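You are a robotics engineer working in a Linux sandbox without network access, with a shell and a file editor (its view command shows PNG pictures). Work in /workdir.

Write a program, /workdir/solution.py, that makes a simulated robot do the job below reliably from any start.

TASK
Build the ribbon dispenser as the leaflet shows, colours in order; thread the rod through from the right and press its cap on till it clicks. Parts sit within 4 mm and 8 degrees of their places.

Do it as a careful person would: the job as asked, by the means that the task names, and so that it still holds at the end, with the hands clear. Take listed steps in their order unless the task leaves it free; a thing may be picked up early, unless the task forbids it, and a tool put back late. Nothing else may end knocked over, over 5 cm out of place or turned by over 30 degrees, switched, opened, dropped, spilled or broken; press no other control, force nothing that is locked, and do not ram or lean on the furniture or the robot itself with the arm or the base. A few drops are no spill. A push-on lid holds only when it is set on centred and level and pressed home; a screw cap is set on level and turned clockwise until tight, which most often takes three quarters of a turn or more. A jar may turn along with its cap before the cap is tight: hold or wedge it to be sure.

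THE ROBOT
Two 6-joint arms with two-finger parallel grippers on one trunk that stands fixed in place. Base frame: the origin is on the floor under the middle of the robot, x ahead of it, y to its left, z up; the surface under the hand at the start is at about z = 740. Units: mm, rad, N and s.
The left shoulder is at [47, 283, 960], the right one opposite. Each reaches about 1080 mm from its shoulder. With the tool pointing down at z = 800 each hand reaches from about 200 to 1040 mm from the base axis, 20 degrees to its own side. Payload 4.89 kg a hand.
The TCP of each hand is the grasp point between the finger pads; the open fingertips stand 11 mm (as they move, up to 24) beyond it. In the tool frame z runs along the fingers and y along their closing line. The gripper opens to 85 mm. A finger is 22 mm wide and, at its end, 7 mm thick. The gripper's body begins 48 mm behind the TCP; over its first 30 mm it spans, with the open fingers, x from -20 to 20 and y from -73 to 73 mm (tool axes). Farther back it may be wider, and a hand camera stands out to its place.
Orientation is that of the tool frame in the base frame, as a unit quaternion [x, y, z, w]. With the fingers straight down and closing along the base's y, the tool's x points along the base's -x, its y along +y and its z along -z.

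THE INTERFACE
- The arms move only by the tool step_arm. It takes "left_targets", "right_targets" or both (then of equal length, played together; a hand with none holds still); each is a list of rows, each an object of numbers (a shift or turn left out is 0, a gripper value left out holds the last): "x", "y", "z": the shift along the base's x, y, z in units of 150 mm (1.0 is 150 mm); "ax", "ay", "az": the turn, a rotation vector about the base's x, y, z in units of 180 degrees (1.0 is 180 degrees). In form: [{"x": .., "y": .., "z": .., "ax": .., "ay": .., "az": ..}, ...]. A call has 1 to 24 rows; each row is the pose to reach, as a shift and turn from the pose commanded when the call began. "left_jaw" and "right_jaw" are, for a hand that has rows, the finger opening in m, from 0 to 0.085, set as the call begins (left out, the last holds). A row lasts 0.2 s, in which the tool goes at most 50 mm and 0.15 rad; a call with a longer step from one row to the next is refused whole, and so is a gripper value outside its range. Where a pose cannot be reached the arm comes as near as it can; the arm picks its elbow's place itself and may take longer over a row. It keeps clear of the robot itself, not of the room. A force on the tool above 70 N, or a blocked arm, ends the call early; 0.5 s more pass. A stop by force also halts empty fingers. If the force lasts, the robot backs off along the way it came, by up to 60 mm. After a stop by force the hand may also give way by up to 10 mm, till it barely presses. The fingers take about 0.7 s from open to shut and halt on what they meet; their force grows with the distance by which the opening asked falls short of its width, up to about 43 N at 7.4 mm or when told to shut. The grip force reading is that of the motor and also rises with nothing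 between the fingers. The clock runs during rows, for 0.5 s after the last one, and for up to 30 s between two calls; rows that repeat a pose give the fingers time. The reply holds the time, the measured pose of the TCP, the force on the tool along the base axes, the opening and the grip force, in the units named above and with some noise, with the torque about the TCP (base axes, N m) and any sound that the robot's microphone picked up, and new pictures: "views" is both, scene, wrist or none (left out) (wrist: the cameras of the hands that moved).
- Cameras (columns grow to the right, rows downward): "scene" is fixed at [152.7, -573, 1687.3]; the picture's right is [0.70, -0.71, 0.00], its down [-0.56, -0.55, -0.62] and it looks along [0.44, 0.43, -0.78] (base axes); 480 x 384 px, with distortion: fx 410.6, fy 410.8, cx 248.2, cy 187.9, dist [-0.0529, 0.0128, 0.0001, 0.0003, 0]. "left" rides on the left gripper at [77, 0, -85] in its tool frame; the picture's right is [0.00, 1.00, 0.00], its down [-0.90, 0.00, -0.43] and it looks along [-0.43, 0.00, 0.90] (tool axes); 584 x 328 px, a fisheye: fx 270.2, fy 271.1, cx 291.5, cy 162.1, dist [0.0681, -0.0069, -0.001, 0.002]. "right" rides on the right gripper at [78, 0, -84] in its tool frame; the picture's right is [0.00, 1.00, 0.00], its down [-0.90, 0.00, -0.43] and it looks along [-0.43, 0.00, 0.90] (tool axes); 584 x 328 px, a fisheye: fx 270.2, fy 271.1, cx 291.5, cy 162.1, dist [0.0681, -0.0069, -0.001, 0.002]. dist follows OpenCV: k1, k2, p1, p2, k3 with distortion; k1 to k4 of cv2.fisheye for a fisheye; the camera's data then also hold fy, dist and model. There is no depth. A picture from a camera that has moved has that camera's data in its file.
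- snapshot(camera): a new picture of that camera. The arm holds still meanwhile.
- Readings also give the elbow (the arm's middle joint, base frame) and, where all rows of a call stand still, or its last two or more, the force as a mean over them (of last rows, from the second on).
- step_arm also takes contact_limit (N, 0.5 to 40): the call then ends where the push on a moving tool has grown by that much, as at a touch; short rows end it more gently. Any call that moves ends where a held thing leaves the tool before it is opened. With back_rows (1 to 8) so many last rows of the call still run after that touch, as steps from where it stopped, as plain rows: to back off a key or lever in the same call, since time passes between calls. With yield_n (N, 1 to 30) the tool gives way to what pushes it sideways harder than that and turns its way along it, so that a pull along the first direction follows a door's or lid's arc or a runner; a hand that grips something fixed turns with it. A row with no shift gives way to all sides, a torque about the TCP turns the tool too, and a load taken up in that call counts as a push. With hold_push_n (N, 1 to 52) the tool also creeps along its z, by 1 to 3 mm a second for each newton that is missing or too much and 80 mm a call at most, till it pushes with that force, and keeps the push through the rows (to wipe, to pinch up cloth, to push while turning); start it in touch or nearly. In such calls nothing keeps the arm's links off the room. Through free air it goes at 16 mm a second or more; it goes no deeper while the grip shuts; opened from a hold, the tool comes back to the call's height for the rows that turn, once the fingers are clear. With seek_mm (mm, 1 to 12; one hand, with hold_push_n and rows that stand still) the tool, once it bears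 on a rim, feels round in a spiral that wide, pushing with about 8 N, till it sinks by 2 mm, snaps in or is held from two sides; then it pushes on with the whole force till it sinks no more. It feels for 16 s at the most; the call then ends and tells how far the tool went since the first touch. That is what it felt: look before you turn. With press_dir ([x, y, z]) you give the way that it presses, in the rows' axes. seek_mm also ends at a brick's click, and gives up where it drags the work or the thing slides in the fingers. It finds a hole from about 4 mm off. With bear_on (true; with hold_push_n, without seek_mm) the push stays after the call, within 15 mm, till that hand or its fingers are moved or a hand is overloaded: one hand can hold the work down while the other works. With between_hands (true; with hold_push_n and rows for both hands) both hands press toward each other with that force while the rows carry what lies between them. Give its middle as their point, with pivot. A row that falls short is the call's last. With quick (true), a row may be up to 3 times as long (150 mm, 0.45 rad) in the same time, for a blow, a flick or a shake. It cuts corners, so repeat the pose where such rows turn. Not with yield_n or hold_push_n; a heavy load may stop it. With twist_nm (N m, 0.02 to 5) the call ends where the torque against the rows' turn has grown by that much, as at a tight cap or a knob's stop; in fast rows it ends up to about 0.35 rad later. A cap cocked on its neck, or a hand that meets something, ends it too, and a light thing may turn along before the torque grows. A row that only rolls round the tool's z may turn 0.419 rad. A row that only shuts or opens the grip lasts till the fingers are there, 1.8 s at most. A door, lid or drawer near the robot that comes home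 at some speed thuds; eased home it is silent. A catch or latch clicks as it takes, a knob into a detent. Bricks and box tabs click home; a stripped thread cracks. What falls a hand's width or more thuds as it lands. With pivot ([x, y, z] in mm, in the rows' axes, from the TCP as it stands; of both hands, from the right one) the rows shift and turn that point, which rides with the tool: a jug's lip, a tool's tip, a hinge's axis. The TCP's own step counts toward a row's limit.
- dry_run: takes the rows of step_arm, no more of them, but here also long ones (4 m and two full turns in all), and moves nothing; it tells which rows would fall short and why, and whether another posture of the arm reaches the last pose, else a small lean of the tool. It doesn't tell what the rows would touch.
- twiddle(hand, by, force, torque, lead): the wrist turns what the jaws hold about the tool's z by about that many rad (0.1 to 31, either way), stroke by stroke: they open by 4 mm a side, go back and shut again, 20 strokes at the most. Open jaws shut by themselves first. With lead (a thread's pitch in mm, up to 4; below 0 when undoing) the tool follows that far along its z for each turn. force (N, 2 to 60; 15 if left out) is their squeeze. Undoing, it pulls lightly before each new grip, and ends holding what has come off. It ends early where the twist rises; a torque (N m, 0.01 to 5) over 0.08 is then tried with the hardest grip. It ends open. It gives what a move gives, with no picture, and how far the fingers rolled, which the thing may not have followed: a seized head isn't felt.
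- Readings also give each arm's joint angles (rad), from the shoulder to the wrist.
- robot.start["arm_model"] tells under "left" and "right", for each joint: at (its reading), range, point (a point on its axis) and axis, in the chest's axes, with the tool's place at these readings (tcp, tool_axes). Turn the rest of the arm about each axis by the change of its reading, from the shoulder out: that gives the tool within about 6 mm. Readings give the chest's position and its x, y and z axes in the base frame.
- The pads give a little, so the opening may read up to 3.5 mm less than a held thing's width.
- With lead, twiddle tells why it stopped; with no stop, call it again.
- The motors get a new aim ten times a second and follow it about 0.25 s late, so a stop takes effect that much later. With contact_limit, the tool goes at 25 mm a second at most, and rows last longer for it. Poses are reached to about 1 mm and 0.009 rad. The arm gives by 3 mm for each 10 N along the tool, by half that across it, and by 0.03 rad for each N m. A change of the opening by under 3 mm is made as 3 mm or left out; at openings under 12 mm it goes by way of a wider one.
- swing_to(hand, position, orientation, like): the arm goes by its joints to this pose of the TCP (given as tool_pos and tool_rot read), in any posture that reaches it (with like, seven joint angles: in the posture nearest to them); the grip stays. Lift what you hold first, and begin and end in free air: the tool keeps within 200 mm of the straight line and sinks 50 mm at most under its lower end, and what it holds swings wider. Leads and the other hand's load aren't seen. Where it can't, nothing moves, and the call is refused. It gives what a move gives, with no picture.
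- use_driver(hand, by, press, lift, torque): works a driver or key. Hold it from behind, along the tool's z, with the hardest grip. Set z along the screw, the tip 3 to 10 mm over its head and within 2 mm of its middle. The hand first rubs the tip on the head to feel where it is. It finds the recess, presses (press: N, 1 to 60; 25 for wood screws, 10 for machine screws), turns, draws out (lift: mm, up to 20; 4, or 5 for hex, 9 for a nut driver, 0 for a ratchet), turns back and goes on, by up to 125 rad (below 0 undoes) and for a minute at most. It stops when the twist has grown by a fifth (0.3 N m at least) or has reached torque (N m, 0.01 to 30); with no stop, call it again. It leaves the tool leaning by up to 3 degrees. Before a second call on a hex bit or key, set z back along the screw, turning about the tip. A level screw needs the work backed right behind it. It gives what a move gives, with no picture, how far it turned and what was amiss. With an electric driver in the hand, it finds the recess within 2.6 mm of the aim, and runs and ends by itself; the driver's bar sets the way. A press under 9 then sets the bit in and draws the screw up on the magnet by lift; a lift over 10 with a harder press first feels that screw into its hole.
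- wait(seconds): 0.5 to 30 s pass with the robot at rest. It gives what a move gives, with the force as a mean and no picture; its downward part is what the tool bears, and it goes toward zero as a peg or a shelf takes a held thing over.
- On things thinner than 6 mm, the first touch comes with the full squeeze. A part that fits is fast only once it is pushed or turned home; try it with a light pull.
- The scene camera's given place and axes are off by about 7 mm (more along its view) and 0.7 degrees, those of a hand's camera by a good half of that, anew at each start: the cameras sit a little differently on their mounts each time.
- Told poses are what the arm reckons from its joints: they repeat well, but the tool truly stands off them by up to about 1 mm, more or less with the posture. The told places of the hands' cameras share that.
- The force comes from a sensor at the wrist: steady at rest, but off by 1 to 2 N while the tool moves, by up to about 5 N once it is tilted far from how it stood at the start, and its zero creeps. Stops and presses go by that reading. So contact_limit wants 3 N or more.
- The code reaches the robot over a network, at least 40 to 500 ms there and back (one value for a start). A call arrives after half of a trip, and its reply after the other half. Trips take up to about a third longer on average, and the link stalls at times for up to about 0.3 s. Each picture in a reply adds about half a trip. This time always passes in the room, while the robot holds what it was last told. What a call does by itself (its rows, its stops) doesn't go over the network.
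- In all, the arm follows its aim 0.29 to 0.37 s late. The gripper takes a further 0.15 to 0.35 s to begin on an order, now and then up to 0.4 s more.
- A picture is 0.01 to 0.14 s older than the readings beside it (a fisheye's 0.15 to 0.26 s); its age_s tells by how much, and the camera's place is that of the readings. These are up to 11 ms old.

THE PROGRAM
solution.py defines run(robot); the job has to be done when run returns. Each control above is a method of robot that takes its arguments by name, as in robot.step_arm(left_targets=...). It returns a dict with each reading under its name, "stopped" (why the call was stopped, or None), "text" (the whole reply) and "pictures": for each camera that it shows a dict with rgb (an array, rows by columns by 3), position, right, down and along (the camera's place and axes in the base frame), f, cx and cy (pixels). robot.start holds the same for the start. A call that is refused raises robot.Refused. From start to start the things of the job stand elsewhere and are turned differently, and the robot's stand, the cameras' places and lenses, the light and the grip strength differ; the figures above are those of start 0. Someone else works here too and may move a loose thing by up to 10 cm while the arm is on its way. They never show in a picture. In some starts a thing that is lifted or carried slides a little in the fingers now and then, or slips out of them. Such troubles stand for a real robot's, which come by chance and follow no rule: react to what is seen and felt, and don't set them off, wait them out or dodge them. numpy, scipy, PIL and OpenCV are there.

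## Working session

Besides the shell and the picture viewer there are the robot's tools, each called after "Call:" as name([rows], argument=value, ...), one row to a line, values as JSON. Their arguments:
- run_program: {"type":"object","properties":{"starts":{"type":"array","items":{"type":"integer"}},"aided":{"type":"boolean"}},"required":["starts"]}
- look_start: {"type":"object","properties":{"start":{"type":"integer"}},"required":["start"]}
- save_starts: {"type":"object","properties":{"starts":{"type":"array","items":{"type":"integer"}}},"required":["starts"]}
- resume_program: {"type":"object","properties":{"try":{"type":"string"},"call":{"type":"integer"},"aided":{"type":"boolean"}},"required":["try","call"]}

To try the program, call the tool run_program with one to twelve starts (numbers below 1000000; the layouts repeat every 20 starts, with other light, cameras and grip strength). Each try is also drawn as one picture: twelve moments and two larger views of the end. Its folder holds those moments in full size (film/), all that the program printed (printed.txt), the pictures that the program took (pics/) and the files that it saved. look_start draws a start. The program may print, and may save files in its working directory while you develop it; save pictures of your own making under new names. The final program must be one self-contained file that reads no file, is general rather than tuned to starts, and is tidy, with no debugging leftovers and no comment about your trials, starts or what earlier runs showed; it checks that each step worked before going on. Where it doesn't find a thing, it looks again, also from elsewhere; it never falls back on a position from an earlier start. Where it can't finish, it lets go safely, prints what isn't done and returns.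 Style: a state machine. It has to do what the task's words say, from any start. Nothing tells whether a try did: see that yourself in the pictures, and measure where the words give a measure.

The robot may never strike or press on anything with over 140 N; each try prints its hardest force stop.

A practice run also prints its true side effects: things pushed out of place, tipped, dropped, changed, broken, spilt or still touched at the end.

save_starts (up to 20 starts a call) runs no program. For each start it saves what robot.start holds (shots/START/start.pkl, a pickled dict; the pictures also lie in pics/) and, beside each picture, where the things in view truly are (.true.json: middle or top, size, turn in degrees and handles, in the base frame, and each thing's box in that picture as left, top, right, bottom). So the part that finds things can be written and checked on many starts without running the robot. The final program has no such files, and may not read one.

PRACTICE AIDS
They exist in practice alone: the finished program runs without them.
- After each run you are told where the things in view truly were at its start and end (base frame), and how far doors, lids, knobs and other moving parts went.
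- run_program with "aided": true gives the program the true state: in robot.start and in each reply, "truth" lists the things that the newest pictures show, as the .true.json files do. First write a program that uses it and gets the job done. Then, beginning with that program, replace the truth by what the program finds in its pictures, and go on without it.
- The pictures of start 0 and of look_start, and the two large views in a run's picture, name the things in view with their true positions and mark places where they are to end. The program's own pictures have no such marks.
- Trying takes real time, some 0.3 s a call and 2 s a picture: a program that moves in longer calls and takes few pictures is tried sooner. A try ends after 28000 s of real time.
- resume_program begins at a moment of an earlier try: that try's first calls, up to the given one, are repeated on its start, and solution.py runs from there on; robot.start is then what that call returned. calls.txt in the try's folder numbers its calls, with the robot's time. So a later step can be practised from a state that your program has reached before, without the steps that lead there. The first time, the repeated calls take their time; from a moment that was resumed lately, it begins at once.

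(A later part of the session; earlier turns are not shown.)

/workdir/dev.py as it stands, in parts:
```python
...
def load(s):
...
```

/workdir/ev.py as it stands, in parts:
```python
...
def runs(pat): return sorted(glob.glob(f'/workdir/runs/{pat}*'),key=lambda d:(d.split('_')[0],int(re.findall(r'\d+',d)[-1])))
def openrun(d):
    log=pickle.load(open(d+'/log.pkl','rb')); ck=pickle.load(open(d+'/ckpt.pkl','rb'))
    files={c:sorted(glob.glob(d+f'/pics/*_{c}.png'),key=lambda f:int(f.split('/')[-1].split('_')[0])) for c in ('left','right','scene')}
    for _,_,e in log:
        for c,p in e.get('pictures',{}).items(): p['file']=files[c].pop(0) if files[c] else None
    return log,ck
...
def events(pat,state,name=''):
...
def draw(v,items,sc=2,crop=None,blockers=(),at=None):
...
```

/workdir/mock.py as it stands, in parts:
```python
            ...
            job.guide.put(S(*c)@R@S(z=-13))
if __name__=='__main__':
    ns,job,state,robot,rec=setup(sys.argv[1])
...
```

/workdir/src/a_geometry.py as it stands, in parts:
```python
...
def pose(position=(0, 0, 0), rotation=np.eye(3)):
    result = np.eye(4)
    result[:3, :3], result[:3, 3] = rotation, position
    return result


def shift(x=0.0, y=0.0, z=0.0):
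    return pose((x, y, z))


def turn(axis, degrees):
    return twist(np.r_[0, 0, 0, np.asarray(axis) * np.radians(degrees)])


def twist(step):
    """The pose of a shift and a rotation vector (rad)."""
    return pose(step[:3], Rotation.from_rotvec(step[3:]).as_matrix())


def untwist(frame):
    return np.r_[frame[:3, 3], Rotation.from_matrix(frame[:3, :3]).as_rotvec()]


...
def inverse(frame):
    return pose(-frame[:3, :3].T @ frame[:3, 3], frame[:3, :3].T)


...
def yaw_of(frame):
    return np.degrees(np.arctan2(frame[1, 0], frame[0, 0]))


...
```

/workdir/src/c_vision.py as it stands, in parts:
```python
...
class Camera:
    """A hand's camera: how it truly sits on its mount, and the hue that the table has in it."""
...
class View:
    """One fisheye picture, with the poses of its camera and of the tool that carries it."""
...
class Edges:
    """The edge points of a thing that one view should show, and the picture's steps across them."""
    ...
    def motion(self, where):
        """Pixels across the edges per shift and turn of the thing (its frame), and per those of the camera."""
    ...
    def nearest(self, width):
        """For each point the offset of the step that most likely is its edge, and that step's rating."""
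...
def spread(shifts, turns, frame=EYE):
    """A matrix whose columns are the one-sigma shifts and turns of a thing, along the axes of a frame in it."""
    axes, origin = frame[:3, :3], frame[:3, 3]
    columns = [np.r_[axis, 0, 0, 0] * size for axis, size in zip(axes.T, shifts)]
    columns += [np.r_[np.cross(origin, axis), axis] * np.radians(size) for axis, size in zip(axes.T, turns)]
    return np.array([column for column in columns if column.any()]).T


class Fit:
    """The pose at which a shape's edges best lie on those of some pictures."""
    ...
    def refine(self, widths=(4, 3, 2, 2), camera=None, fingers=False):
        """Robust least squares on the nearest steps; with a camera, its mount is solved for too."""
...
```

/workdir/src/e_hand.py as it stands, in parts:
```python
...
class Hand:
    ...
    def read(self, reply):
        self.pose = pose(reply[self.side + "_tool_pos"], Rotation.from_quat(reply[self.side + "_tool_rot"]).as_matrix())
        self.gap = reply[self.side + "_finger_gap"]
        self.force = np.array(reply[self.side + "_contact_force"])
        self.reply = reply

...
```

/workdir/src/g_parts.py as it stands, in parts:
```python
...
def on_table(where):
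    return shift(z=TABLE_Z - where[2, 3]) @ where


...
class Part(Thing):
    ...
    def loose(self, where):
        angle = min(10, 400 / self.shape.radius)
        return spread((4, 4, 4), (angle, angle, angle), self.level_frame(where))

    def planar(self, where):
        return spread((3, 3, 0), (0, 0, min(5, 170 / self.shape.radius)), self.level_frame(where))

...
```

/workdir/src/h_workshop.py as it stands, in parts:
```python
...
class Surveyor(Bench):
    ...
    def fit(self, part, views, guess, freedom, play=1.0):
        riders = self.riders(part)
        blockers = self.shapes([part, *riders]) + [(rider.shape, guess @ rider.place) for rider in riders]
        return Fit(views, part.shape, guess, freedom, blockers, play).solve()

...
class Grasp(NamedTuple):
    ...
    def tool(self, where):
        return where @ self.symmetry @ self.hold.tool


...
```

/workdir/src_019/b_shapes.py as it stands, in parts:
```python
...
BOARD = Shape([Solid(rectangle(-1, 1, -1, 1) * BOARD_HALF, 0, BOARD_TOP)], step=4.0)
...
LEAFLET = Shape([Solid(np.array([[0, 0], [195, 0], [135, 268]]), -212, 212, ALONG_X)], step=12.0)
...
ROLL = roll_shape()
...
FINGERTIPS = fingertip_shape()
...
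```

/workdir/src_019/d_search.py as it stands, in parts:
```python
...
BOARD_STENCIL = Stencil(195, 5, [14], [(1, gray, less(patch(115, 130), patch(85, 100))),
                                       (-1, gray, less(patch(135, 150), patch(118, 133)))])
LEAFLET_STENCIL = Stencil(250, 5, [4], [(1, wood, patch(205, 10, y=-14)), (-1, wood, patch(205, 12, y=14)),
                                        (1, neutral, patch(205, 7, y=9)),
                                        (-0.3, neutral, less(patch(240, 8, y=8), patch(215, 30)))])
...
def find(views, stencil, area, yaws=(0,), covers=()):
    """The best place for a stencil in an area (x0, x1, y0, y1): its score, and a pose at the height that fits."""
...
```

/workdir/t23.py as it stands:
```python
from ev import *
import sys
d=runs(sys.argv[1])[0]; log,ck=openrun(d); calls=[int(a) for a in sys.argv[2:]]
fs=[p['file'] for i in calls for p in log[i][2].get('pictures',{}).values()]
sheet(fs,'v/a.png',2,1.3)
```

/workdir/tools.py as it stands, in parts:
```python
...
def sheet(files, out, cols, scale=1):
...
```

```bash
cd /workdir && cat > t32.py <<'E'
from ev import *
log,ck=openrun(runs('020_start25')[0])
for i in range(354,420):
    e=log[i][2]
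    for t in e.get('truth') or []:
        if 'roll' in t['name'] and abs(t['centre'][1]+175)<15: print(i,e['clock'],list(e['pictures']),t['centre'],t['yaw'],t['foot_top_z'])
E
python t32.py; cat replay.py
```

```text
354 892.0 [] [620.0, -175.0, 768.0] 0.0 [730.0, 807.0]
355 893.9 [] [620.0, -175.0, 768.0] 0.0 [730.0, 807.0]
356 895.8 [] [620.0, -175.0, 768.0] 0.0 [730.0, 807.0]
357 897.7 [] [620.0, -175.0, 768.0] 0.0 [730.0, 807.0]
358 902.6 [] [620.0, -175.0, 768.0] 0.0 [730.0, 807.0]
359 903.9 ['right'] [620.0, -175.0, 768.0] 0.0 [730.0, 807.0]
360 906.6 [] [620.0, -175.0, 768.0] 0.0 [730.0, 807.0]
361 907.9 ['right'] [620.0, -175.0, 768.0] 0.0 [730.0, 807.0]
362 910.6 [] [620.0, -175.0, 768.0] 0.0 [730.0, 807.0]
363 911.9 ['right'] [620.0, -175.0, 768.0] 0.0 [730.0, 807.0]
364 924.5 [] [620.0, -175.0, 768.0] 0.0 [730.0, 807.0]
365 925.7 ['right'] [620.0, -175.0, 768.0] 0.0 [730.0, 807.0]
366 928.4 [] [620.0, -175.0, 768.0] 0.0 [730.0, 807.0]
367 929.7 ['right'] [620.0, -175.0, 768.0] 0.0 [730.0, 807.0]
368 932.4 [] [620.0, -175.0, 768.0] 0.0 [730.0, 807.0]
369 933.6 ['right'] [620.0, -175.0, 768.0] 0.0 [730.0, 807.0]
370 946.6 [] [620.0, -175.0, 768.0] 0.0 [730.0, 807.0]
371 947.9 ['right'] [620.0, -175.0, 768.0] 0.0 [730.0, 807.0]
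372 950.4 [] [620.0, -175.0, 768.0] 0.0 [730.0, 807.0]
373 951.6 ['right'] [620.0, -175.0, 768.0] 0.0 [730.0, 807.0]
374 953.5 [] [620.0, -175.0, 768.0] 0.0 [730.0, 807.0]
375 954.8 ['right'] [620.0, -175.0, 768.0] 0.0 [730.0, 807.0]
376 963.9 [] [620.0, -175.0, 768.0] 0.0 [730.0, 807.0]
377 965.2 ['right'] [620.0, -175.0, 768.0] 0.0 [730.0, 807.0]
378 967.9 [] [620.0, -175.0, 768.0] 0.0 [730.0, 807.0]
379 969.2 ['right'] [620.0, -175.0, 768.0] 0.0 [730.0, 807.0]
380 971.9 [] [620.0, -175.0, 768.0] 0.0 [730.0, 807.0]
381 973.1 ['right'] [620.0, -175.0, 768.0] 0.0 [730.0, 807.0]
382 986.2 [] [620.0, -175.0, 768.0] 0.0 [730.0, 807.0]
383 987.5 ['right'] [620.0, -175.0, 768.0] 0.0 [730.0, 807.0]
384 990.2 [] [620.0, -175.0, 768.0] 0.0 [730.0, 807.0]
385 991.5 ['right'] [620.0, -175.0, 768.0] 0.0 [730.0, 807.0]
386 994.2 [] [620.0, -175.0, 768.0] 0.0 [730.0, 807.0]
387 995.4 ['right'] [620.0, -175.0, 768.0] 0.0 [730.0, 807.0]
388 1007.7 [] [620.0, -175.0, 768.0] 0.0 [730.0, 807.0]
389 1009.0 ['right'] [620.0, -175.0, 768.0] 0.0 [730.0, 807.0]
390 1011.4 [] [620.0, -175.0, 768.0] 0.0 [730.0, 807.0]
391 1012.8 ['right'] [620.0, -175.0, 768.0] 0.0 [730.0, 807.0]
392 1015.2 [] [620.0, -175.0, 768.0] 0.0 [730.0, 807.0]
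393 1016.5 ['right'] [620.0, -175.0, 768.0] 0.0 [730.0, 807.0]
394 1027.7 [] [620.0, -175.0, 768.0] 0.0 [730.0, 807.0]
395 1029.0 ['right'] [620.0, -175.0, 768.0] 0.0 [730.0, 807.0]
396 1030.9 [] [620.0, -175.0, 768.0] 0.0 [730.0, 807.0]
397 1032.1 ['right'] [620.0, -175.0, 768.0] 0.0 [730.0, 807.0]
398 1034.4 [] [620.0, -175.0, 768.0] 0.0 [730.0, 807.0]
399 1035.7 ['right'] [620.0, -175.0, 768.0] 0.0 [730.0, 807.0]
400 1045.3 [] [620.0, -175.0, 768.0] 0.0 [730.0, 807.0]
401 1046.7 ['left'] [620.0, -175.0, 768.0] 0.0 [730.0, 807.0]
402 1049.3 [] [620.0, -175.0, 768.0] 0.0 [730.0, 807.0]
403 1050.6 ['left'] [620.0, -175.0, 768.0] 0.0 [730.0, 807.0]
404 1053.3 [] [620.0, -175.0, 768.0] 0.0 [730.0, 807.0]
405 1054.6 ['left'] [620.0, -175.0, 768.0] 0.0 [730.0, 807.0]
406 1065.6 [] [620.0, -175.0, 768.0] 0.0 [730.0, 807.0]
407 1067.0 ['left'] [620.0, -175.0, 768.0] 0.0 [730.0, 807.0]
408 1069.5 [] [620.0, -175.0, 768.0] 0.0 [730.0, 807.0]
409 1070.7 ['left'] [620.0, -175.0, 768.0] 0.0 [730.0, 807.0]
410 1073.2 [] [620.0, -175.0, 768.0] 0.0 [730.0, 807.0]
411 1074.5 ['left'] [620.0, -175.0, 768.0] 0.0 [730.0, 807.0]
412 1083.7 [] [620.0, -175.0, 768.0] 0.0 [730.0, 807.0]
413 1085.7 [] [620.0, -175.0, 768.0] 0.0 [730.0, 807.0]
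414 1089.1 [] [620.0, -175.0, 768.0] 0.0 [730.0, 807.0]
415 1090.4 ['right'] [620.0, -175.0, 768.0] 0.0 [730.0, 807.0]
416 1093.1 [] [620.0, -175.0, 768.0] 0.0 [730.0, 807.0]
417 1094.4 ['right'] [620.0, -175.0, 768.0] 0.0 [730.0, 807.0]
418 1097.1 [] [620.0, -175.0, 768.0] 0.0 [730.0, 807.0]
419 1098.4 ['right'] [620.0, -175.0, 768.0] 0.0 [730.0, 807.0]
"""replay(run) -> namespace of the run's own solution.py after an offline replay (FITS holds all fits)."""
import pickle,cv2,numpy as np,io,contextlib,glob,sys
from tools import sheet
def rundir(r): return glob.glob(f'/workdir/runs/{r}*')[0]
def readlog(r):
    log=pickle.load(open(rundir(r)+'/log.pkl','rb'))
    files={c:sorted(glob.glob(rundir(r)+f'/pics/*_{c}.png'),key=lambda f:int(f.split('/')[-1].split('_')[0])) for c in ('left','right','scene')}
    for _,_,e in log:
        for c,p in e.get('pictures',{}).items(): p['rgb']=np.ascontiguousarray(cv2.imread(files[c].pop(0))[...,::-1])
    return log
class Fake:
    offline=True
    class Refused(Exception): pass
    def __init__(s,log,upto): s.log=log; s.start=log[0][2]; s.i=0; s.upto=upto
    def __getattr__(s,name):
        def call(**kw):
            s.i+=1
            if s.i>=min(len(s.log),s.upto+1): raise EOFError
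            n,k,e=s.log[s.i]
            if n!=name or ('views' in k)!=('views' in kw): raise EOFError('diverged')
            if 'refused' in e: raise s.Refused(e['refused'])
            return e
        return call
def replay(r,upto=10**9,quiet=True,current=False):
    ns={'__name__':'sol'}; exec(compile(open('/workdir/solution.py' if current else rundir(r)+'/solution.py').read(),'sol','exec'),ns)
    init=ns['Job'].__init__
    def keep(self,*a): ns['job']=self; init(self,*a)
    ns['Job'].__init__=keep
    ns['log']=readlog(r)
    with contextlib.redirect_stdout(io.StringIO() if quiet else sys.stdout): ns['run'](Fake(ns['log'],upto))
    return ns
def show(ns,ids,sc=3,crop=(400,330),cols=3,out='/workdir/v/a.png'):
    import dev; ims=[]
    for i in ids:
        f=ns['FITS'][i]
        for v in f.views[-2:]:
            im=dev.draw(v,[(f.shape,f.pose)],sc,crop,f.blockers).copy(); cv2.putText(im,'f%d %.2f'%(i,f.score),(3,14),0,.5,(0,0,255),1); ims.append(im)
    sheet(ims,out,cols)
def pics(r,calls,sc=1,cols=2,box=None,out='/workdir/v/a.png'):
    log=readlog(r); ims=[]
    for c in calls:
        for p in log[c][2]['pictures'].values():
            im=p['rgb'] if box is None else p['rgb'][box[1]:box[3],box[0]:box[2]]
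            im=cv2.resize(im,None,fx=sc,fy=sc,interpolation=cv2.INTER_CUBIC); cv2.putText(im,'#%d'%c,(3,14),0,.5,(0,0,255),1); ims.append(im)
    sheet(ims,out,cols)
```

```bash
cd /workdir && cat > t33.py <<'E'
from ev import *
for run,c,job,views in events('020_start25','SEARCH','yellow'):
    part=job.lost[0]; views=views[:3]
    T=shift(620,-175,768.5)@turn(X,90)
    out=[]
    for play in (1,0.2,0):
        f=job.fit(part,views,T,part.loose(T),play); print(play,f.score,f.pose[:3,3],f.pose[:3,2])
    f2=job.fit(part,views,T,part.planar(T)); print(f2.score,f2.pose[:3,3],f2.pose[:3,2])
    for v in views: print(v.pose[:3,3])
    for ff in (f,f2):
        for v in ff.views: out.append(draw(v,[(ROLL,ff.pose)],6,(500,450)))
    sheet(out,'v/a.png',3,1)
    break
E
python t33.py
```

```text
1 0.6280232949367603 [ 619.67 -174.89  762.31] [ 0.01 -1.    0.01]
0.2 0.5728357260702095 [ 619.32 -174.97  765.17] [ 0.   -1.    0.01]
0 0.5690688938192623 [ 619.26 -174.98  765.26] [ 0.01 -1.    0.02]
0.5259879933309249 [ 619.14 -174.77  768.5 ] [-0.02 -1.    0.  ]
[ 542.11  -92.76 1017.82]
[ 660.41 -166.69 1033.31]
[ 536.18 -241.31 1017.84]
```

View /workdir/v/a.png

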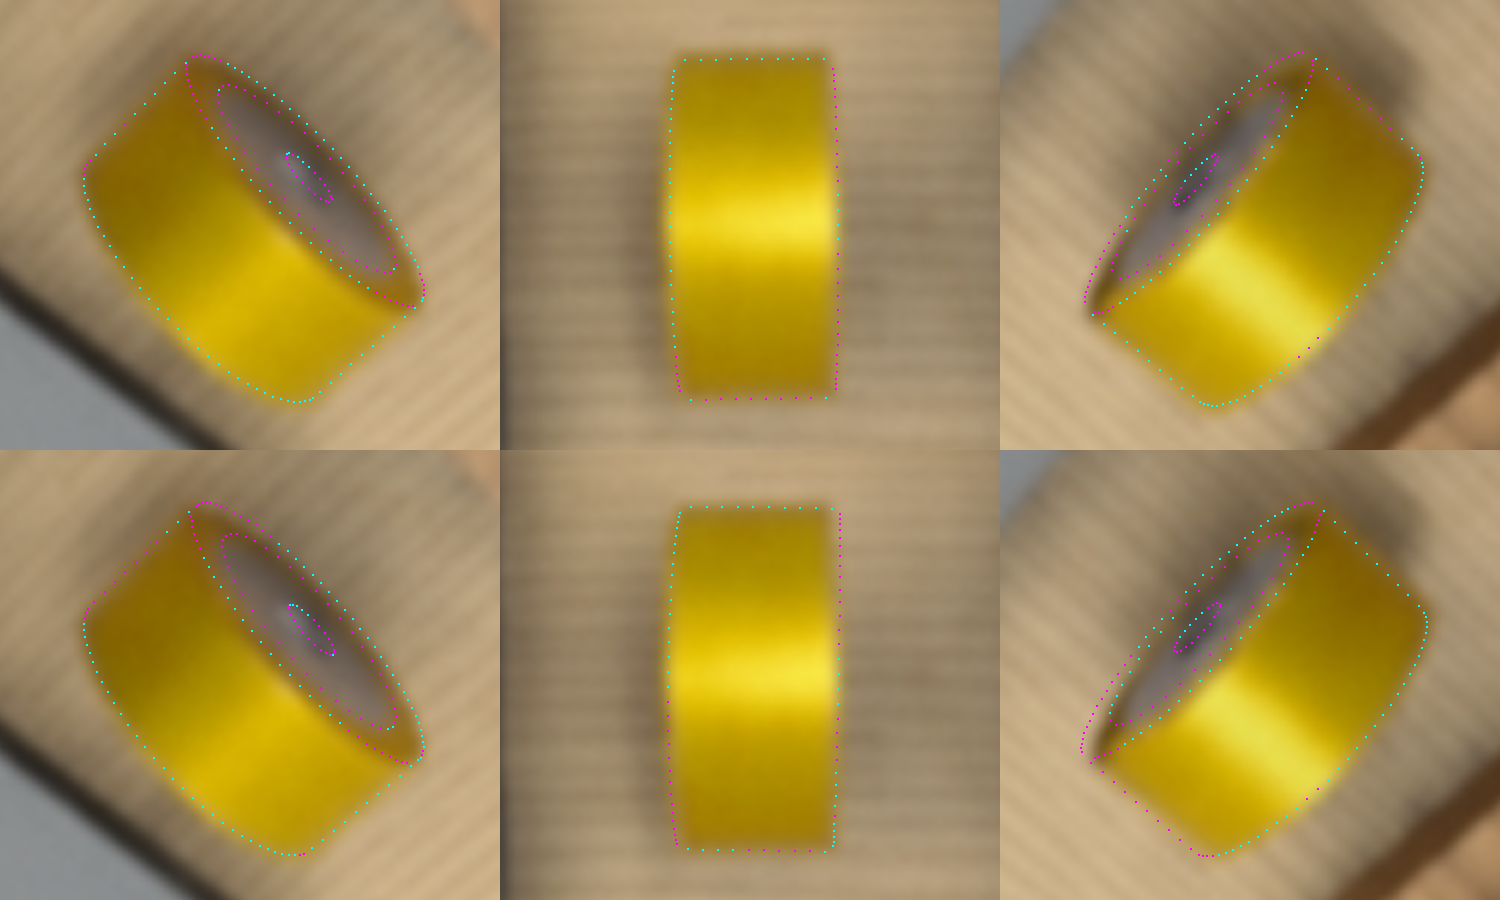

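```bash
cd /workdir && cat > t34.py <<'E'
# calibration test data: (run, side) -> pictures, initial board guess, truth
from ev import *
import pickle,sys
def caldata(pats):
  for pat in pats:
    for d in runs(pat):
        try: log,ck=openrun(d)
        except Exception: continue
        end=int(re.findall(r'^#(\d+) ',open(d+'/printed.txt').read(),re.M)[1])
        pics=[(side,p,e[side+'_finger_gap']) for _,_,e in log[1:end+1] for side,p in e.get('pictures',{}).items()][:10]
        ts={tuple(t['centre']):t for _,_,e in log[:end+1] for t in e.get('truth') or [] if 'board' in t['name']}
        cams={'left':Camera(),'right':Camera()}
        mk=lambda side,p,g: View(dict(p,rgb=cv2.imread(p['file'])[...,::-1]),cams[side],g)
        views=[mk(*p) for p in pics]
        yaws=range(-120,-59,3)
        leaf=[(LEAFLET,on_table(find(views[:4],LEAFLET_STENCIL,(700,1150,-400,350),yaws)[1]))]
        for side,area in (('left',(460,920,50,540)),('right',(460,920,-560,-100))):
            g=on_table(find(views[:4],BOARD_STENCIL,area,yaws,leaf)[1])
            t=min(ts.values(),key=lambda t:np.linalg.norm(g[:3,3]-t['centre']))
            mine=[p for p in pics if p[0]==side]
            yield d.split('/')[-1],side,mine[2:]+mine[:2],g,t
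if __name__=='__main__':
    pickle.dump(list(caldata(sys.argv[1:])),open('cal.pkl','wb'))
E
time python t34.py 020 019 016 014
cat > t35.py <<'E'
from ev import *
import pickle,sys
D=pickle.load(open('cal.pkl','rb'))
def setup(pics):
    cam=Camera(); return cam,[View(dict(p,rgb=cv2.imread(p['file'])[...,::-1]),cam,g) for s,p,g in pics]
def rep(fit,cam,t):
    m=untwist(cam.mount); return '%.3f %s %s err %s dyaw %.1f'%(fit.score,m[:3].round(1),np.degrees(m[3:]).round(2),(fit.pose[:2,3]-t['centre'][:2]).round(1),(yaw_of(fit.pose)-t['yaw']+90)%180-90)
if __name__=='__main__':
  for run,side,pics,g,t in D:
    if run=='020_start31':
        cam,V=setup(pics); print(side,'guess',(g[:2,3]-t['centre'][:2]).round(1),(yaw_of(g)-t['yaw']+90)%180-90)
        fit=Fit(V,BOARD,g,spread((8,8,0),(0,0,2)))
        for w in (12,10,8,5,3,2): fit.refine((w,),cam); print(w,rep(fit,cam,t))
        for w in (4,3,2,2,2,2,2,2): fit.refine((w,),cam,fingers=True); print('f',w,rep(fit,cam,t))
        if side=='left': sheet([draw(v,[(BOARD,fit.pose)],2) for v in V[:4]],'v/a.png',2,.75)
E
python t35.py
```

```text
left guess [7. 1.] 1.4210854715202004e-14
12 0.525 [ 3.   5.2 -5. ] [ 0.32 -0.02 -1.17] err [5.2 3.8] dyaw 1.0
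10 0.528 [ 6.   6.8 -7.5] [ 0.25 -0.3  -1.97] err [4.4 4.3] dyaw 1.6
8 0.556 [ 4.   6.5 -5.6] [ 0.24 -0.2  -1.97] err [3.4 3.1] dyaw 1.8
5 0.600 [ 1.7  5.1 -4.1] [ 0.15 -0.23 -1.29] err [1.6 1.7] dyaw 1.2
3 0.654 [-0.8  3.  -3.9] [-0.04 -0.2  -0.59] err [0.1 0.4] dyaw 0.5
2 0.664 [-1.6  2.1 -3.3] [-0.15 -0.19 -0.37] err [-0.5  0.2] dyaw 0.3
f 4 0.653 [-4.4  2.9 -4.7] [-0.12  0.43 -1.53] err [-1.4 -0.1] dyaw 1.7
f 3 0.663 [-4.6  3.  -4.5] [-0.12  0.47 -1.52] err [-1.1  0.1] dyaw 1.6
f 2 0.633 [-4.7  3.1 -4.4] [-0.08  0.5  -1.48] err [-0.6  0.1] dyaw 1.6
f 2 0.636 [-4.7  3.1 -4.5] [-0.08  0.5  -1.48] err [-0.5  0.1] dyaw 1.6
f 2 0.637 [-4.7  3.1 -4.5] [-0.07  0.5  -1.48] err [-0.5  0.1] dyaw 1.6
f 2 0.636 [-4.7  3.1 -4.6] [-0.08  0.51 -1.5 ] err [-0.5  0.1] dyaw 1.6
f 2 0.635 [-4.6  3.1 -4.6] [-0.07  0.5  -1.47] err [-0.4  0.1] dyaw 1.6
f 2 0.635 [-4.6  3.1 -4.6] [-0.07  0.49 -1.46] err [-0.4  0.1] dyaw 1.5
right guess [2. 4.] -1.0000000000000142
12 0.761 [-6.1  1.3 -1.9] [-0.17  0.79 -0.03] err [-0.4  0.2] dyaw -0.1
10 0.803 [-4.5  0.6 -2.5] [-0.25  0.46  0.24] err [-0.9 -0.5] dyaw -0.4
8 0.886 [-4.1  0.8 -2.2] [-0.24  0.37  0.33] err [-0.9 -0.9] dyaw -0.5
5 0.887 [-3.7  0.7 -2.2] [-0.25  0.28  0.43] err [-0.9 -0.8] dyaw -0.7
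3 0.887 [-3.3  0.7 -2.1] [-0.26  0.22  0.51] err [-0.9 -0.8] dyaw -0.8
2 0.885 [-3.3  0.8 -2. ] [-0.25  0.21  0.52] err [-0.8 -0.8] dyaw -0.8
f 4 0.891 [-5.1  1.7 -1.4] [-0.17  0.47  0.32] err [-0.3 -1.2] dyaw -0.5
f 3 0.894 [-5.1  1.7 -1.4] [-0.16  0.45  0.35] err [-0.3 -1.2] dyaw -0.5
f 2 0.891 [-5.1  1.7 -1.4] [-0.16  0.47  0.33] err [-0.3 -1.1] dyaw -0.5
f 2 0.891 [-5.1  1.7 -1.4] [-0.16  0.47  0.33] err [-0.3 -1.1] dyaw -0.5
f 2 0.891 [-5.1  1.7 -1.4] [-0.16  0.47  0.33] err [-0.3 -1.1] dyaw -0.5
f 2 0.891 [-5.1  1.7 -1.4] [-0.16  0.47  0.33] err [-0.3 -1.1] dyaw -0.5
f 2 0.891 [-5.1  1.7 -1.4] [-0.16  0.47  0.33] err [-0.3 -1.1] dyaw -0.5
f 2 0.891 [-5.1  1.7 -1.4] [-0.16  0.47  0.33] err [-0.3 -1.1] dyaw -0.5
real	0m21.593s
user	0m21.332s
sys	0m0.336s
```

View /workdir/v/a.png

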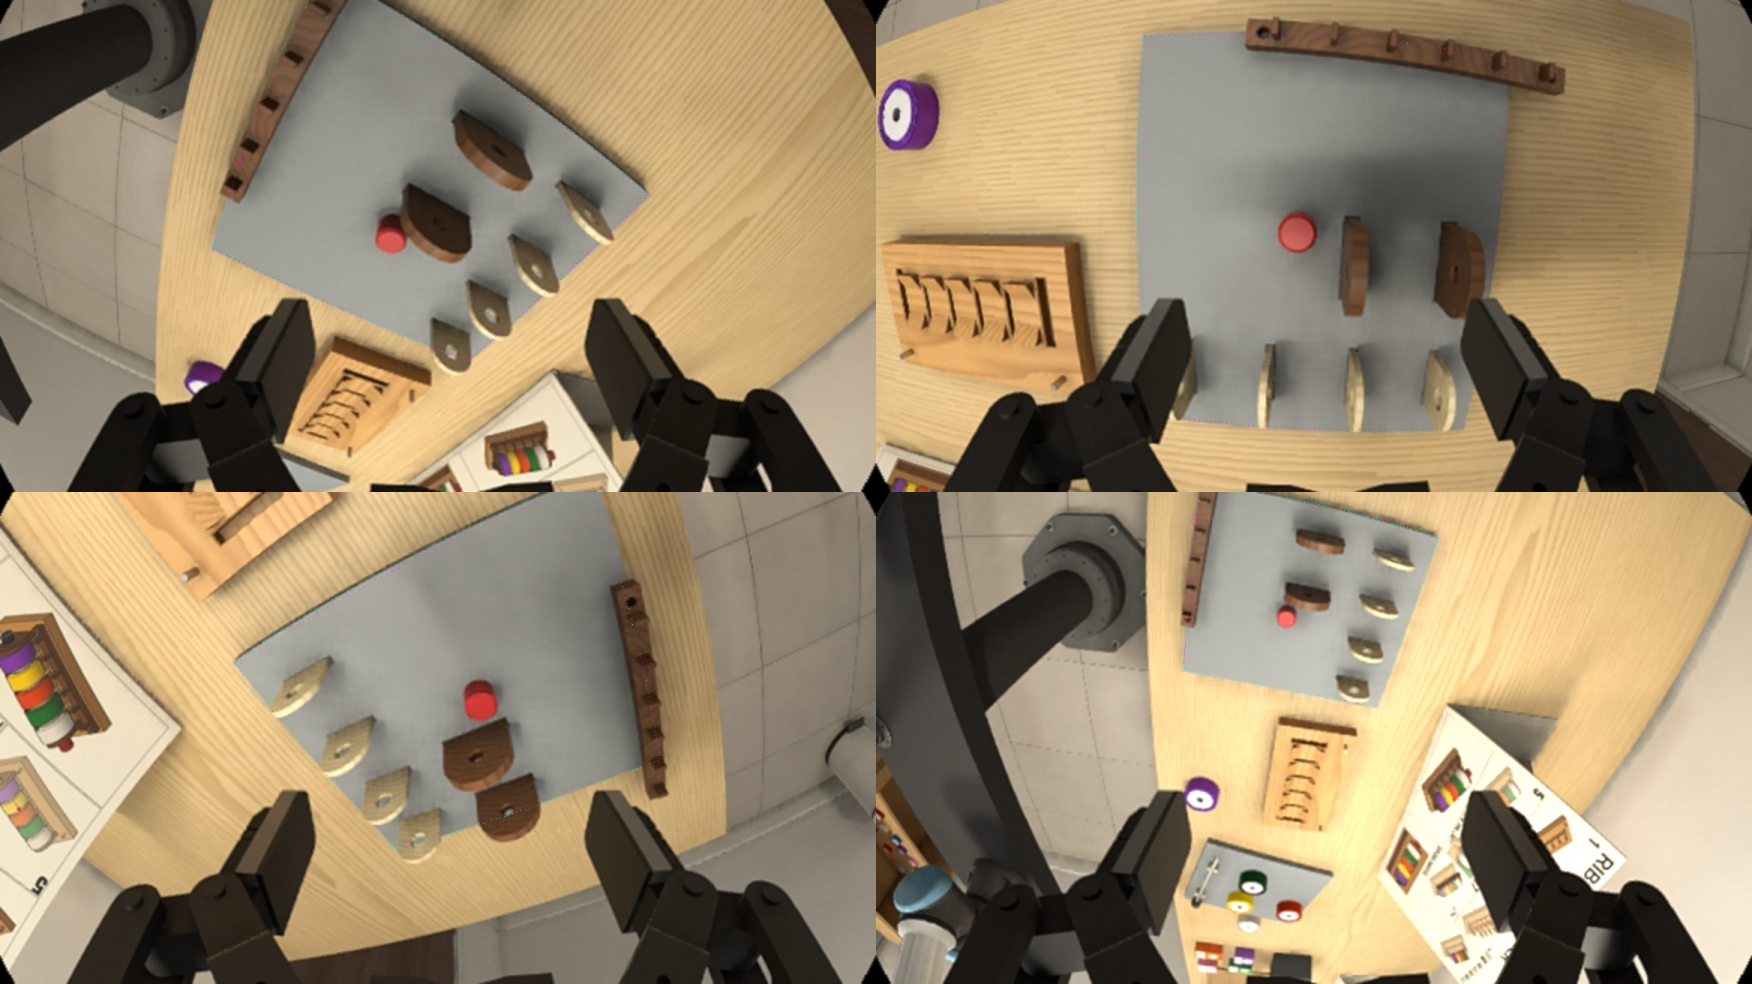

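```bash
cd /workdir; cat > t36.py <<'E'
from t35 import *
R=[]
for run,side,pics,g,t in D:
    cam,V=setup(pics)
    fit=Fit(V,BOARD,g,spread((8,8,0),(0,0,2))).refine((12,10),cam).refine((8,5,3,2),cam); m0=untwist(cam.mount); s0=fit.score
    fit.refine((4,3,2,2),cam,fingers=True); m1=untwist(cam.mount)
    tips=Edges(fit.views[0],FINGERTIPS,V[0].tool,[],2,masked=False); o,r=tips.nearest(2)
    R.append((m1,fit.score))
    dy=(yaw_of(fit.pose)-t['yaw']+90)%180-90
    if fit.score<0.8 or abs(dy)>0.7 or abs(m1-m0)[:3].max()>2: print(run,side,rep(fit,cam,t),'| before %.2f'%s0,(m1-m0)[:3].round(1),np.degrees(m1-m0)[3:].round(2),'tips %.2f %.2f'%(r.mean(),abs(o).mean()))
M=np.array([m for m,s in R]); print(len(R),M[:,:3].mean(0),M[:,:3].std(0),np.degrees(M[:,3:]).mean(0),np.degrees(M[:,3:]).std(0),np.percentile([s for m,s in R],[0,10,50,90]))
E
time python t36.py
```

```text
020_start26 right 0.916 [ -0.8   0.2 -10.9] [ 0.09 -0.13 -0.07] err [0.9 0.2] dyaw -0.2 | before 0.92 [-0.5 -0.1  2.3] [ 0.03  0.09 -0.04] tips 0.99 0.13
020_start30 right 0.811 [ 1.  -2.2  2. ] [0.06 0.33 0.24] err [-0.1 -0.1] dyaw 0.5 | before 0.78 [2.3 0.9 1. ] [ 0.07 -0.38  0.2 ] tips 0.99 0.10
020_start31 left 0.636 [-4.7  3.1 -4.5] [-0.08  0.5  -1.48] err [-0.5  0.1] dyaw 1.6 | before 0.66 [-3.   1.  -1.2] [ 0.08  0.69 -1.11] tips 0.67 0.91
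020_start34 left 0.861 [2.8 4.8 0. ] [ 0.15  0.51 -0.39] err [-0.6 -0.7] dyaw -0.0 | before 0.84 [-2.2  1.2  0.8] [ 0.1   0.32 -0.25] tips 0.99 0.14
019_start11 left 0.739 [ 1.   0.5 -5. ] [-0.19  0.21  0.04] err [-0.4 -0.8] dyaw -0.1 | before 0.71 [-2.1  2.1  0.5] [ 0.21  0.29 -0.  ] tips 0.99 0.12
019_start22 left 0.877 [-0.5  5.2  2. ] [-0.38  0.15  0.08] err [-0.4  1.7] dyaw 0.0 | before 0.83 [-0.6  2.1  0.2] [ 0.18  0.27 -0.52] tips 0.99 0.15
016_start0 left 0.845 [-1.2 -0.8 -3.4] [-0.05  0.58  0.  ] err [-0.2 -0.9] dyaw -0.6 | before 0.83 [-2.1  0.9  0.2] [ 0.07  0.25 -0.1 ] tips 0.99 0.11
016_start10 right 0.793 [ 2.1 -3.7  4.5] [ 0.07  0.26 -0.22] err [ 0.3 -0.6] dyaw 0.4 | before 0.79 [1.8 0.6 1.1] [ 0.04 -0.25  0.06] tips 0.99 0.14
016_start12 left 0.849 [-3.6  2.8  9.6] [-0.13  0.32 -0.2 ] err [-0.3  0.2] dyaw -0.4 | before 0.81 [-1.4  2.3  0.2] [ 0.2   0.23 -0.18] tips 0.98 0.21
016_start16 right 0.741 [  2.8   0.9 -11.1] [-0.83  0.06 -0.12] err [-2.1  0.6] dyaw 0.2 | before 0.79 [ 0.7 -0.9  0.9] [-0.06 -0.12  0.18] tips 0.74 0.71
016_start18 left 0.834 [-1.8  1.5 -5.8] [ 0.15 -0.17 -0.06] err [-0.2  0.3] dyaw 0.1 | before 0.82 [-2.1  0.4  1. ] [0.06 0.2  0.01] tips 0.99 0.13
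014_start4 left 0.869 [ 1.1  4.  -5. ] [-0.18  0.02 -0.23] err [1.4 0.9] dyaw 0.3 | before 0.83 [-2.1  1.7 -0.8] [ 0.13  0.36 -0.21] tips 0.99 0.15
014_start11 left 0.744 [ 1.1  0.5 -5. ] [-0.22  0.2   0.04] err [-0.4 -0.9] dyaw -0.1 | before 0.71 [-2.4  2.   0.5] [ 0.2   0.31 -0.05] tips 0.99 0.12
014_start12 left 0.845 [-3.6  2.8  9.6] [-0.13  0.32 -0.21] err [-0.3  0.3] dyaw -0.4 | before 0.81 [-1.4  2.3  0.2] [ 0.21  0.22 -0.17] tips 0.98 0.20
014_start16 left 0.791 [-0.6  1.3  1.2] [-0.57 -0.31 -0.02] err [-1.9 -0.5] dyaw 0.6 | before 0.85 [-0.3 -0.2 -0.2] [-0.02  0.06 -0.08] tips 0.63 1.31
014_start16 right 0.737 [  2.6   1.1 -11.2] [-0.79  0.1  -0.19] err [-2.1  0.6] dyaw 0.2 | before 0.78 [ 0.9 -0.9  0.9] [-0.05 -0.13  0.15] tips 0.72 0.79
014_start18 left 0.829 [-1.8  1.5 -5.8] [ 0.15 -0.16 -0.07] err [-0.1  0.3] dyaw 0.1 | before 0.82 [-2.2  0.5  1.1] [0.07 0.19 0.05] tips 0.99 0.14
96 [-0.04  0.71 -2.69] [2.41 2.48 4.56] [-0.12  0.08  0.  ] [0.22 0.23 0.27] [0.64 0.83 0.87 0.9 ]
real	0m36.877s
user	1m6.723s
sys	0m0.216s
```

```bash
cd /workdir && cat > t37.py <<'E'
from t35 import *
import sys
faint=float(sys.argv[1]); widths=eval(sys.argv[2])
def ridges(self):
    steps=self.steps; peaks=np.zeros_like(steps)
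    peaks[:,1:-1]=(steps[:,1:-1]>steps[:,:-2])&(steps[:,1:-1]>=steps[:,2:])
    return peaks*steps**2/(steps**2+(0.035 if self.masked else faint)**2)
init=Edges.__init__
def myinit(self,*a,masked=True): self.masked=masked; init(self,*a,masked=masked)
Edges.__init__=myinit; Edges.ridges=ridges
R=[]
for run,side,pics,g,t in D:
    cam,V=setup(pics)
    fit=Fit(V,BOARD,g,spread((8,8,0),(0,0,2))).refine(widths,cam,fingers=True); m1=untwist(cam.mount)
    o,r=np.concatenate([Edges(v,FINGERTIPS,v.tool,[],2,masked=False).nearest(2) for v in fit.views],axis=1)
    dy=(yaw_of(fit.pose)-t['yaw']+90)%180-90
    R.append((m1,fit.score,dy,fit.pose[:2,3]-t['centre'][:2],r.mean(),abs(o).mean()))
    if fit.score<0.7 or abs(dy)>0.7 or abs(o).mean()>.3 or run[-2:] in ('31','16'): print(run,side,rep(fit,cam,t),'tips %.2f %.2f'%(r.mean(),abs(o).mean()))
M=np.array([r[0] for r in R]); print(len(R),M[:,:3].mean(0),M[:,:3].std(0),np.degrees(M[:,3:]).mean(0),np.degrees(M[:,3:]).std(0),np.percentile([r[1] for r in R],[0,10,50,90]),'dyaw',np.std([r[2] for r in R]),np.std([r[3] for r in R],axis=0),np.percentile([r[4] for r in R],[0,50]))
E
export OMP_NUM_THREADS=1; (python t37.py 0.3 "(14,12,10,8,5,3,2,2)" > v/1.txt &  python t37.py 0.6 "(20,14,10,8,5,3,3,2,2)" > v/2.txt; wait); cat v/1.txt; echo; cat v/2.txt
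```

```text
020_start31 left 0.705 [-3.8  5.  -1.3] [ 0.14 -0.15 -0.09] err [-0.6 -1.5] dyaw 0.0 tips 0.51 0.19
020_start31 right 0.822 [-5.1  1.7 -1.5] [-0.16  0.47  0.32] err [-0.3 -1.1] dyaw -0.5 tips 0.59 0.16
020_start34 right 0.800 [-5.3  1.   0.1] [-0.14 -0.22 -0.1 ] err [ 0.4 -1. ] dyaw -0.3 tips 0.52 0.30
019_start11 left 0.666 [ 1.1  0.4 -5. ] [-0.2   0.18  0.03] err [-0.5 -1. ] dyaw -0.1 tips 0.53 0.21
016_start16 left 0.813 [-0.4  4.4  2.3] [-0.27 -0.4   0.15] err [-0.6 -0.4] dyaw 0.4 tips 0.52 0.20
016_start16 right 0.782 [ 2.9  5.3 -9.8] [-0.37  0.01 -0.13] err [-0.7  0.4] dyaw 0.1 tips 0.53 0.18
014_start11 left 0.669 [ 1.1  0.4 -5. ] [-0.22  0.2   0.02] err [-0.4 -0.9] dyaw -0.0 tips 0.52 0.20
014_start16 left 0.809 [-0.4  4.4  2.3] [-0.26 -0.37  0.15] err [-0.7 -0.4] dyaw 0.4 tips 0.52 0.23
014_start16 right 0.777 [ 2.9  5.3 -9.8] [-0.36  0.03 -0.13] err [-0.8  0.4] dyaw 0.2 tips 0.54 0.17
96 [-0.02  0.82 -2.63] [2.4  2.61 4.53] [-0.11  0.07  0.02] [0.2  0.23 0.21] [0.67 0.75 0.8  0.83] dyaw 0.3103437528071922 [0.68 0.7 ] [0.38 0.52]

020_start26 right 0.781 [  0.1  -0.2 -12.8] [ 0.04 -0.24 -0.05] err [0.3 0.3] dyaw -0.3 tips 0.14 1.45
020_start28 right 0.755 [-0.9 -0.6  0.5] [-0.25  0.25  0.04] err [0.  0.2] dyaw 0.8 tips 0.20 0.44
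020_start30 left 0.735 [ 3.3 -1.9  2. ] [-0.29  0.14  0.24] err [ 0.4 -0.5] dyaw 0.4 tips 0.18 0.31
020_start30 right 0.676 [ 1.  -2.2  2. ] [0.06 0.33 0.24] err [-0.1 -0.1] dyaw 0.5 tips 0.22 0.16
020_start31 left 0.655 [-3.8  4.9 -1.3] [ 0.13 -0.14 -0.11] err [-0.6 -1.5] dyaw 0.1 tips 0.23 0.21
020_start31 right 0.768 [-5.1  1.6 -1.5] [-0.17  0.47  0.31] err [-0.4 -1.1] dyaw -0.5 tips 0.28 0.20
020_start34 right 0.755 [-5.3  1.   0.1] [-0.14 -0.21 -0.12] err [ 0.4 -1. ] dyaw -0.2 tips 0.23 0.31
020_start35 left 0.753 [ 1.3  1.5 -8.1] [-0.28  0.13  0.23] err [-0.6 -0.8] dyaw -0.1 tips 0.23 0.33
019_start4 left 0.738 [ 1.1  4.  -4.6] [-0.17  0.   -0.19] err [1.4 0.8] dyaw 0.2 tips 0.23 0.33
019_start11 left 0.605 [ 1.1  0.4 -5.1] [-0.21  0.18  0.02] err [-0.6 -1. ] dyaw -0.0 tips 0.25 0.23
019_start12 left 0.701 [-3.5  2.8  9.8] [-0.11  0.3  -0.14] err [-0.3  0.3] dyaw -0.5 tips 0.17 0.32
016_start9 left 0.684 [ 0.5  1.1 -4.2] [-0.34  0.06  0.22] err [ 0.1 -1.4] dyaw 0.4 tips 0.14 0.31
016_start10 right 0.668 [ 2.1 -3.9  4.3] [ 0.05  0.29 -0.17] err [ 0.2 -0.3] dyaw 0.4 tips 0.20 0.28
016_start12 left 0.712 [-3.5  2.8  9.8] [-0.12  0.29 -0.15] err [-0.3  0.2] dyaw -0.5 tips 0.17 0.32
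016_start16 left 0.760 [-0.4  4.4  2.3] [-0.27 -0.4   0.15] err [-0.6 -0.4] dyaw 0.4 tips 0.24 0.21
016_start16 right 0.729 [  2.9   5.2 -10. ] [-0.38  0.02 -0.14] err [-0.8  0.4] dyaw 0.2 tips 0.23 0.25
016_start18 left 0.699 [-1.7  1.3 -6.2] [ 0.13 -0.16 -0.14] err [-0.3  0.4] dyaw 0.2 tips 0.17 0.44
014_start4 left 0.739 [ 1.2  4.  -4.6] [-0.17 -0.02 -0.17] err [1.4 0.9] dyaw 0.2 tips 0.23 0.33
014_start11 left 0.621 [ 1.1  0.3 -5.1] [-0.23  0.2   0.01] err [-0.4 -0.9] dyaw -0.0 tips 0.25 0.22
014_start12 left 0.707 [-3.5  2.8  9.8] [-0.12  0.29 -0.16] err [-0.2  0.3] dyaw -0.5 tips 0.17 0.32
014_start16 left 0.740 [-0.5  4.4  2.3] [-0.26 -0.36  0.14] err [-0.7 -0.5] dyaw 0.4 tips 0.24 0.23
014_start16 right 0.724 [  2.8   5.2 -10. ] [-0.37  0.04 -0.14] err [-0.9  0.4] dyaw 0.2 tips 0.23 0.26
014_start18 left 0.698 [-1.8  1.3 -6.3] [ 0.13 -0.14 -0.17] err [-0.3  0.4] dyaw 0.2 tips 0.17 0.45
96 [-0.    0.78 -2.69] [2.39 2.61 4.58] [-0.11  0.07  0.02] [0.2  0.23 0.2 ] [0.61 0.7  0.75 0.77] dyaw 0.3213670751748219 [0.69 0.7 ] [0.14 0.24]
```

```bash
cd /workdir && cat > t38.py <<'E'
from t35 import *
import sys
faint=float(sys.argv[1]); widths=eval(sys.argv[2]); pre=int(sys.argv[3])
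def ridges(self):
    steps=self.steps; peaks=np.zeros_like(steps)
    peaks[:,1:-1]=(steps[:,1:-1]>steps[:,:-2])&(steps[:,1:-1]>=steps[:,2:])
    return peaks*steps**2/(steps**2+(0.035 if self.masked else faint)**2)
init=Edges.__init__
def myinit(self,*a,masked=True): self.masked=masked; init(self,*a,masked=masked)
Edges.__init__=myinit; Edges.ridges=ridges
class TipFit(Fit):
    def edges(self,width): return [Edges(v,FINGERTIPS,v.tool@self.pose,[],width,masked=False) for v in self.views]
rng=np.random.default_rng(0); bad=0;n=0; seen=set()
for run,side,pics,g,t in D:
    if (run[4:],side) in seen: continue
    seen.add((run[4:],side))
    cam,V=setup(pics)
    fit=Fit(V,BOARD,g,spread((8,8,0),(0,0,2))).refine((14,12,10,8,5,3,2,2),cam,fingers=True); m1=cam.mount
    for k in range(3):
        e=rng.normal(size=6)*np.r_[2.5,2.5,4.5,np.radians([.22]*3)]*1.5
        cam.mount=m1@twist(e)
        if pre:
            for v in V: v.tool0=v.tool
            best=None
            v=V[0]
            tips=[Edges(v,FINGERTIPS,v.tool,[],24,masked=False) for v in V]
            rates=np.concatenate([x.motion(x.view.tool)[1][:,:3] for x in tips])/Edges.STRIDE
            S=np.concatenate([x.steps for x in tips]); 
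            tr=rng.normal(size=(3000,3))*[3,3,6]
            at=np.rint(tr@rates.T+S.shape[1]//2).astype(int).clip(0,S.shape[1]-1)
            cam.mount=cam.mount@shift(*tr[S[np.arange(len(S)),at].mean(1).argmax()])
        f=Fit(V,BOARD,g,spread((8,8,0),(0,0,2))).refine(widths,cam,fingers=True)
        d=untwist(inverse(m1)@cam.mount); n+=1
        if abs(d[:3]).max()>1 or abs(np.degrees(d[3:])).max()>.25: bad+=1; print(run,side,e[:3].round(1),'->',d[:3].round(1),np.degrees(d[3:]).round(2),'%.2f vs %.2f'%(f.score,fit.score))
print(bad,n)
E
export OMP_NUM_THREADS=1; (python t38.py 0.3 "(14,12,10,8,5,3,2,2)" 0 > v/1.txt &  python t38.py 0.3 "(14,12,10,8,5,3,2,2)" 1 > v/2.txt; wait); cat v/1.txt; echo; cat v/2.txt
```

```text
020_start27 right [-8.9  4.6  2.3] -> [-4.8 -2.7 -0.4] [-0.24  0.45  0.2 ] 0.64 vs 0.85
020_start35 left [-5.2  7.5  6.4] -> [-0.5  1.7  0.8] [ 0.05  0.16 -0.19] 0.66 vs 0.80
019_start13 right [-9.4 -1.2  1. ] -> [-9.  -5.7 -0.2] [-0.6   0.9  -0.42] 0.54 vs 0.80
016_start3 left [-11.   -2.   -1.8] -> [-6.2 -5.4 -0.4] [-0.49  0.35  0.84] 0.53 vs 0.80
016_start3 right [-9.5 -1.3  5.1] -> [-6.6 -5.4 -1. ] [-0.55  0.58  0.66] 0.50 vs 0.76
5 210

019_start4 right [  9.2  -8.2 -11.5] -> [-2.2 -1.3 -1.2] [-0.2   0.88 -1.  ] 0.56 vs 0.80
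1 210
```

```bash
cd /workdir && grep -n -B8 -A22 "base is not where" runs/020_start28/printed.txt | cut -c1-150; python t23.py 020_start28 382 383 384 385 386
```

```text
277-     f141 #375 guide v3 sc 0.57 n966 d[-0.9, -2.0, -0.0] r[0.0, 0.0, -1.3] err [2.2, -1.1, -8.0] tilt 5 dyaw -1.2
278-#375 TAKE guide
279-     f142 #377 guide v4 sc 0.78 n1548 d[-0.1, 0.0, 0.2] r[-0.2, -0.0, 0.0] err [0.3, 0.0, 0.8] tilt 5 dyaw 0.1
280-#380 LIFT guide
281-#382 CARRY guide
282-#383 LINE_UP guide
283-     f143 #386 base v2 sc 0.55 n211 d[0.3, 0.7, 0.0] r[0.0, 0.0, -0.1] err [0.9, -0.7, -0.0] tilt 0 dyaw 0.1
284-     f144 #386 base v2 sc 0.55 n211 d[0.4, 0.7, 0.0] r[0.0, 0.0, -0.1] err [0.9, -0.7, -0.0] tilt 0 dyaw 0.1
285:LINE_UP: the base is not where it was
286-#386 RECOVER guide
287-#388 SEARCH guide
288-     f145 #394 base v2 sc 0.72 n512 d[0.5, 3.3, 3.3] r[4.4, -0.0, -0.1] err [2.2, -0.8, 3.2] tilt 0 dyaw 0.1
289-     f146 #394 base v2 sc 0.69 n544 d[0.0, -0.3, -0.0] r[0.0, 0.0, -0.0] err [1.9, -0.9, 0.0] tilt 0 dyaw 0.0
290-#394 CARRY guide
291-#395 LINE_UP guide
292-     f147 #398 base v2 sc 0.58 n425 d[-0.5, -1.3, -0.0] r[-0.0, -0.0, 0.1] err [0.6, -0.4, 0.0] tilt 0 dyaw 0.1
293-     f148 #398 guide v2 sc 0.74 n644 d[0.2, -0.5, 0.3] r[-0.3, 0.1, 0.0] err [0.5, -0.2, -0.1] tilt 1 dyaw 0.3
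294-     f149 #398 guide v2 sc 0.74 n644 d[0.2, -0.5, 0.3] r[-0.3, 0.1, 0.0] err [0.5, -0.2, -0.1] tilt 1 dyaw 0.3
295-#400 LOWER guide
296-     feel short 0.5 F [ 0.2  0.4 -0.1] 
297-#401 RELEASE guide
298-#403 VERIFY guide
299-     f150 #405 base v2 sc 0.69 n381 d[0.1, -0.3, -0.0] r[0.0, 0.0, -0.1] err [0.4, -0.5, 0.0] tilt 0 dyaw 0.0
300-     f151 #405 guide v2 sc 0.68 n629 d[-0.0, 0.2, 0.4] r[2.0, 0.1, 0.2] err [0.1, -0.5, 0.4] tilt 0 dyaw 0.2
301-     f152 #405 guide v2 sc 0.68 n631 d[0.0, 0.2, 0.4] r[2.4, 0.1, 0.2] err [0.1, -0.5, 0.4] tilt 0 dyaw 0.2
302-#405 INSPECT 
303-     f153 #410 base v2 sc 0.80 n227 d[0.3, -0.1, -0.0] r[-0.0, -0.0, 0.2] err [0.2, -0.7, 0.0] tilt 0 dyaw 0.2
304-     f154 #410 plate v2 sc 0.84 n101 d[-0.6, -0.5, 0.1] r[-0.3, 0.6, -0.6] err [0.2, -0.5, -0.1] tilt 0 dyaw -0.4
305-     f155 #410 plate v2 sc 0.84 n101 d[-0.7, -0.7, 0.2] r[-0.6, 0.8, -0.7] err [0.2, -0.5, -0.1] tilt 0 dyaw -0.4
306-     f156 #410 plate v2 sc 0.76 n97 d[0.9, -0.3, -0.1] r[-0.2, -0.9, 0.9] err [-0.2, -1.1, -0.3] tilt 0 dyaw 1.1
307-     f157 #410 plate v2 sc 0.82 n88 d[-0.3, 5.1, 0.0] r[7.4, 0.3, -0.1] err [0.9, -0.6, -0.5] tilt 0 dyaw 0.1
```

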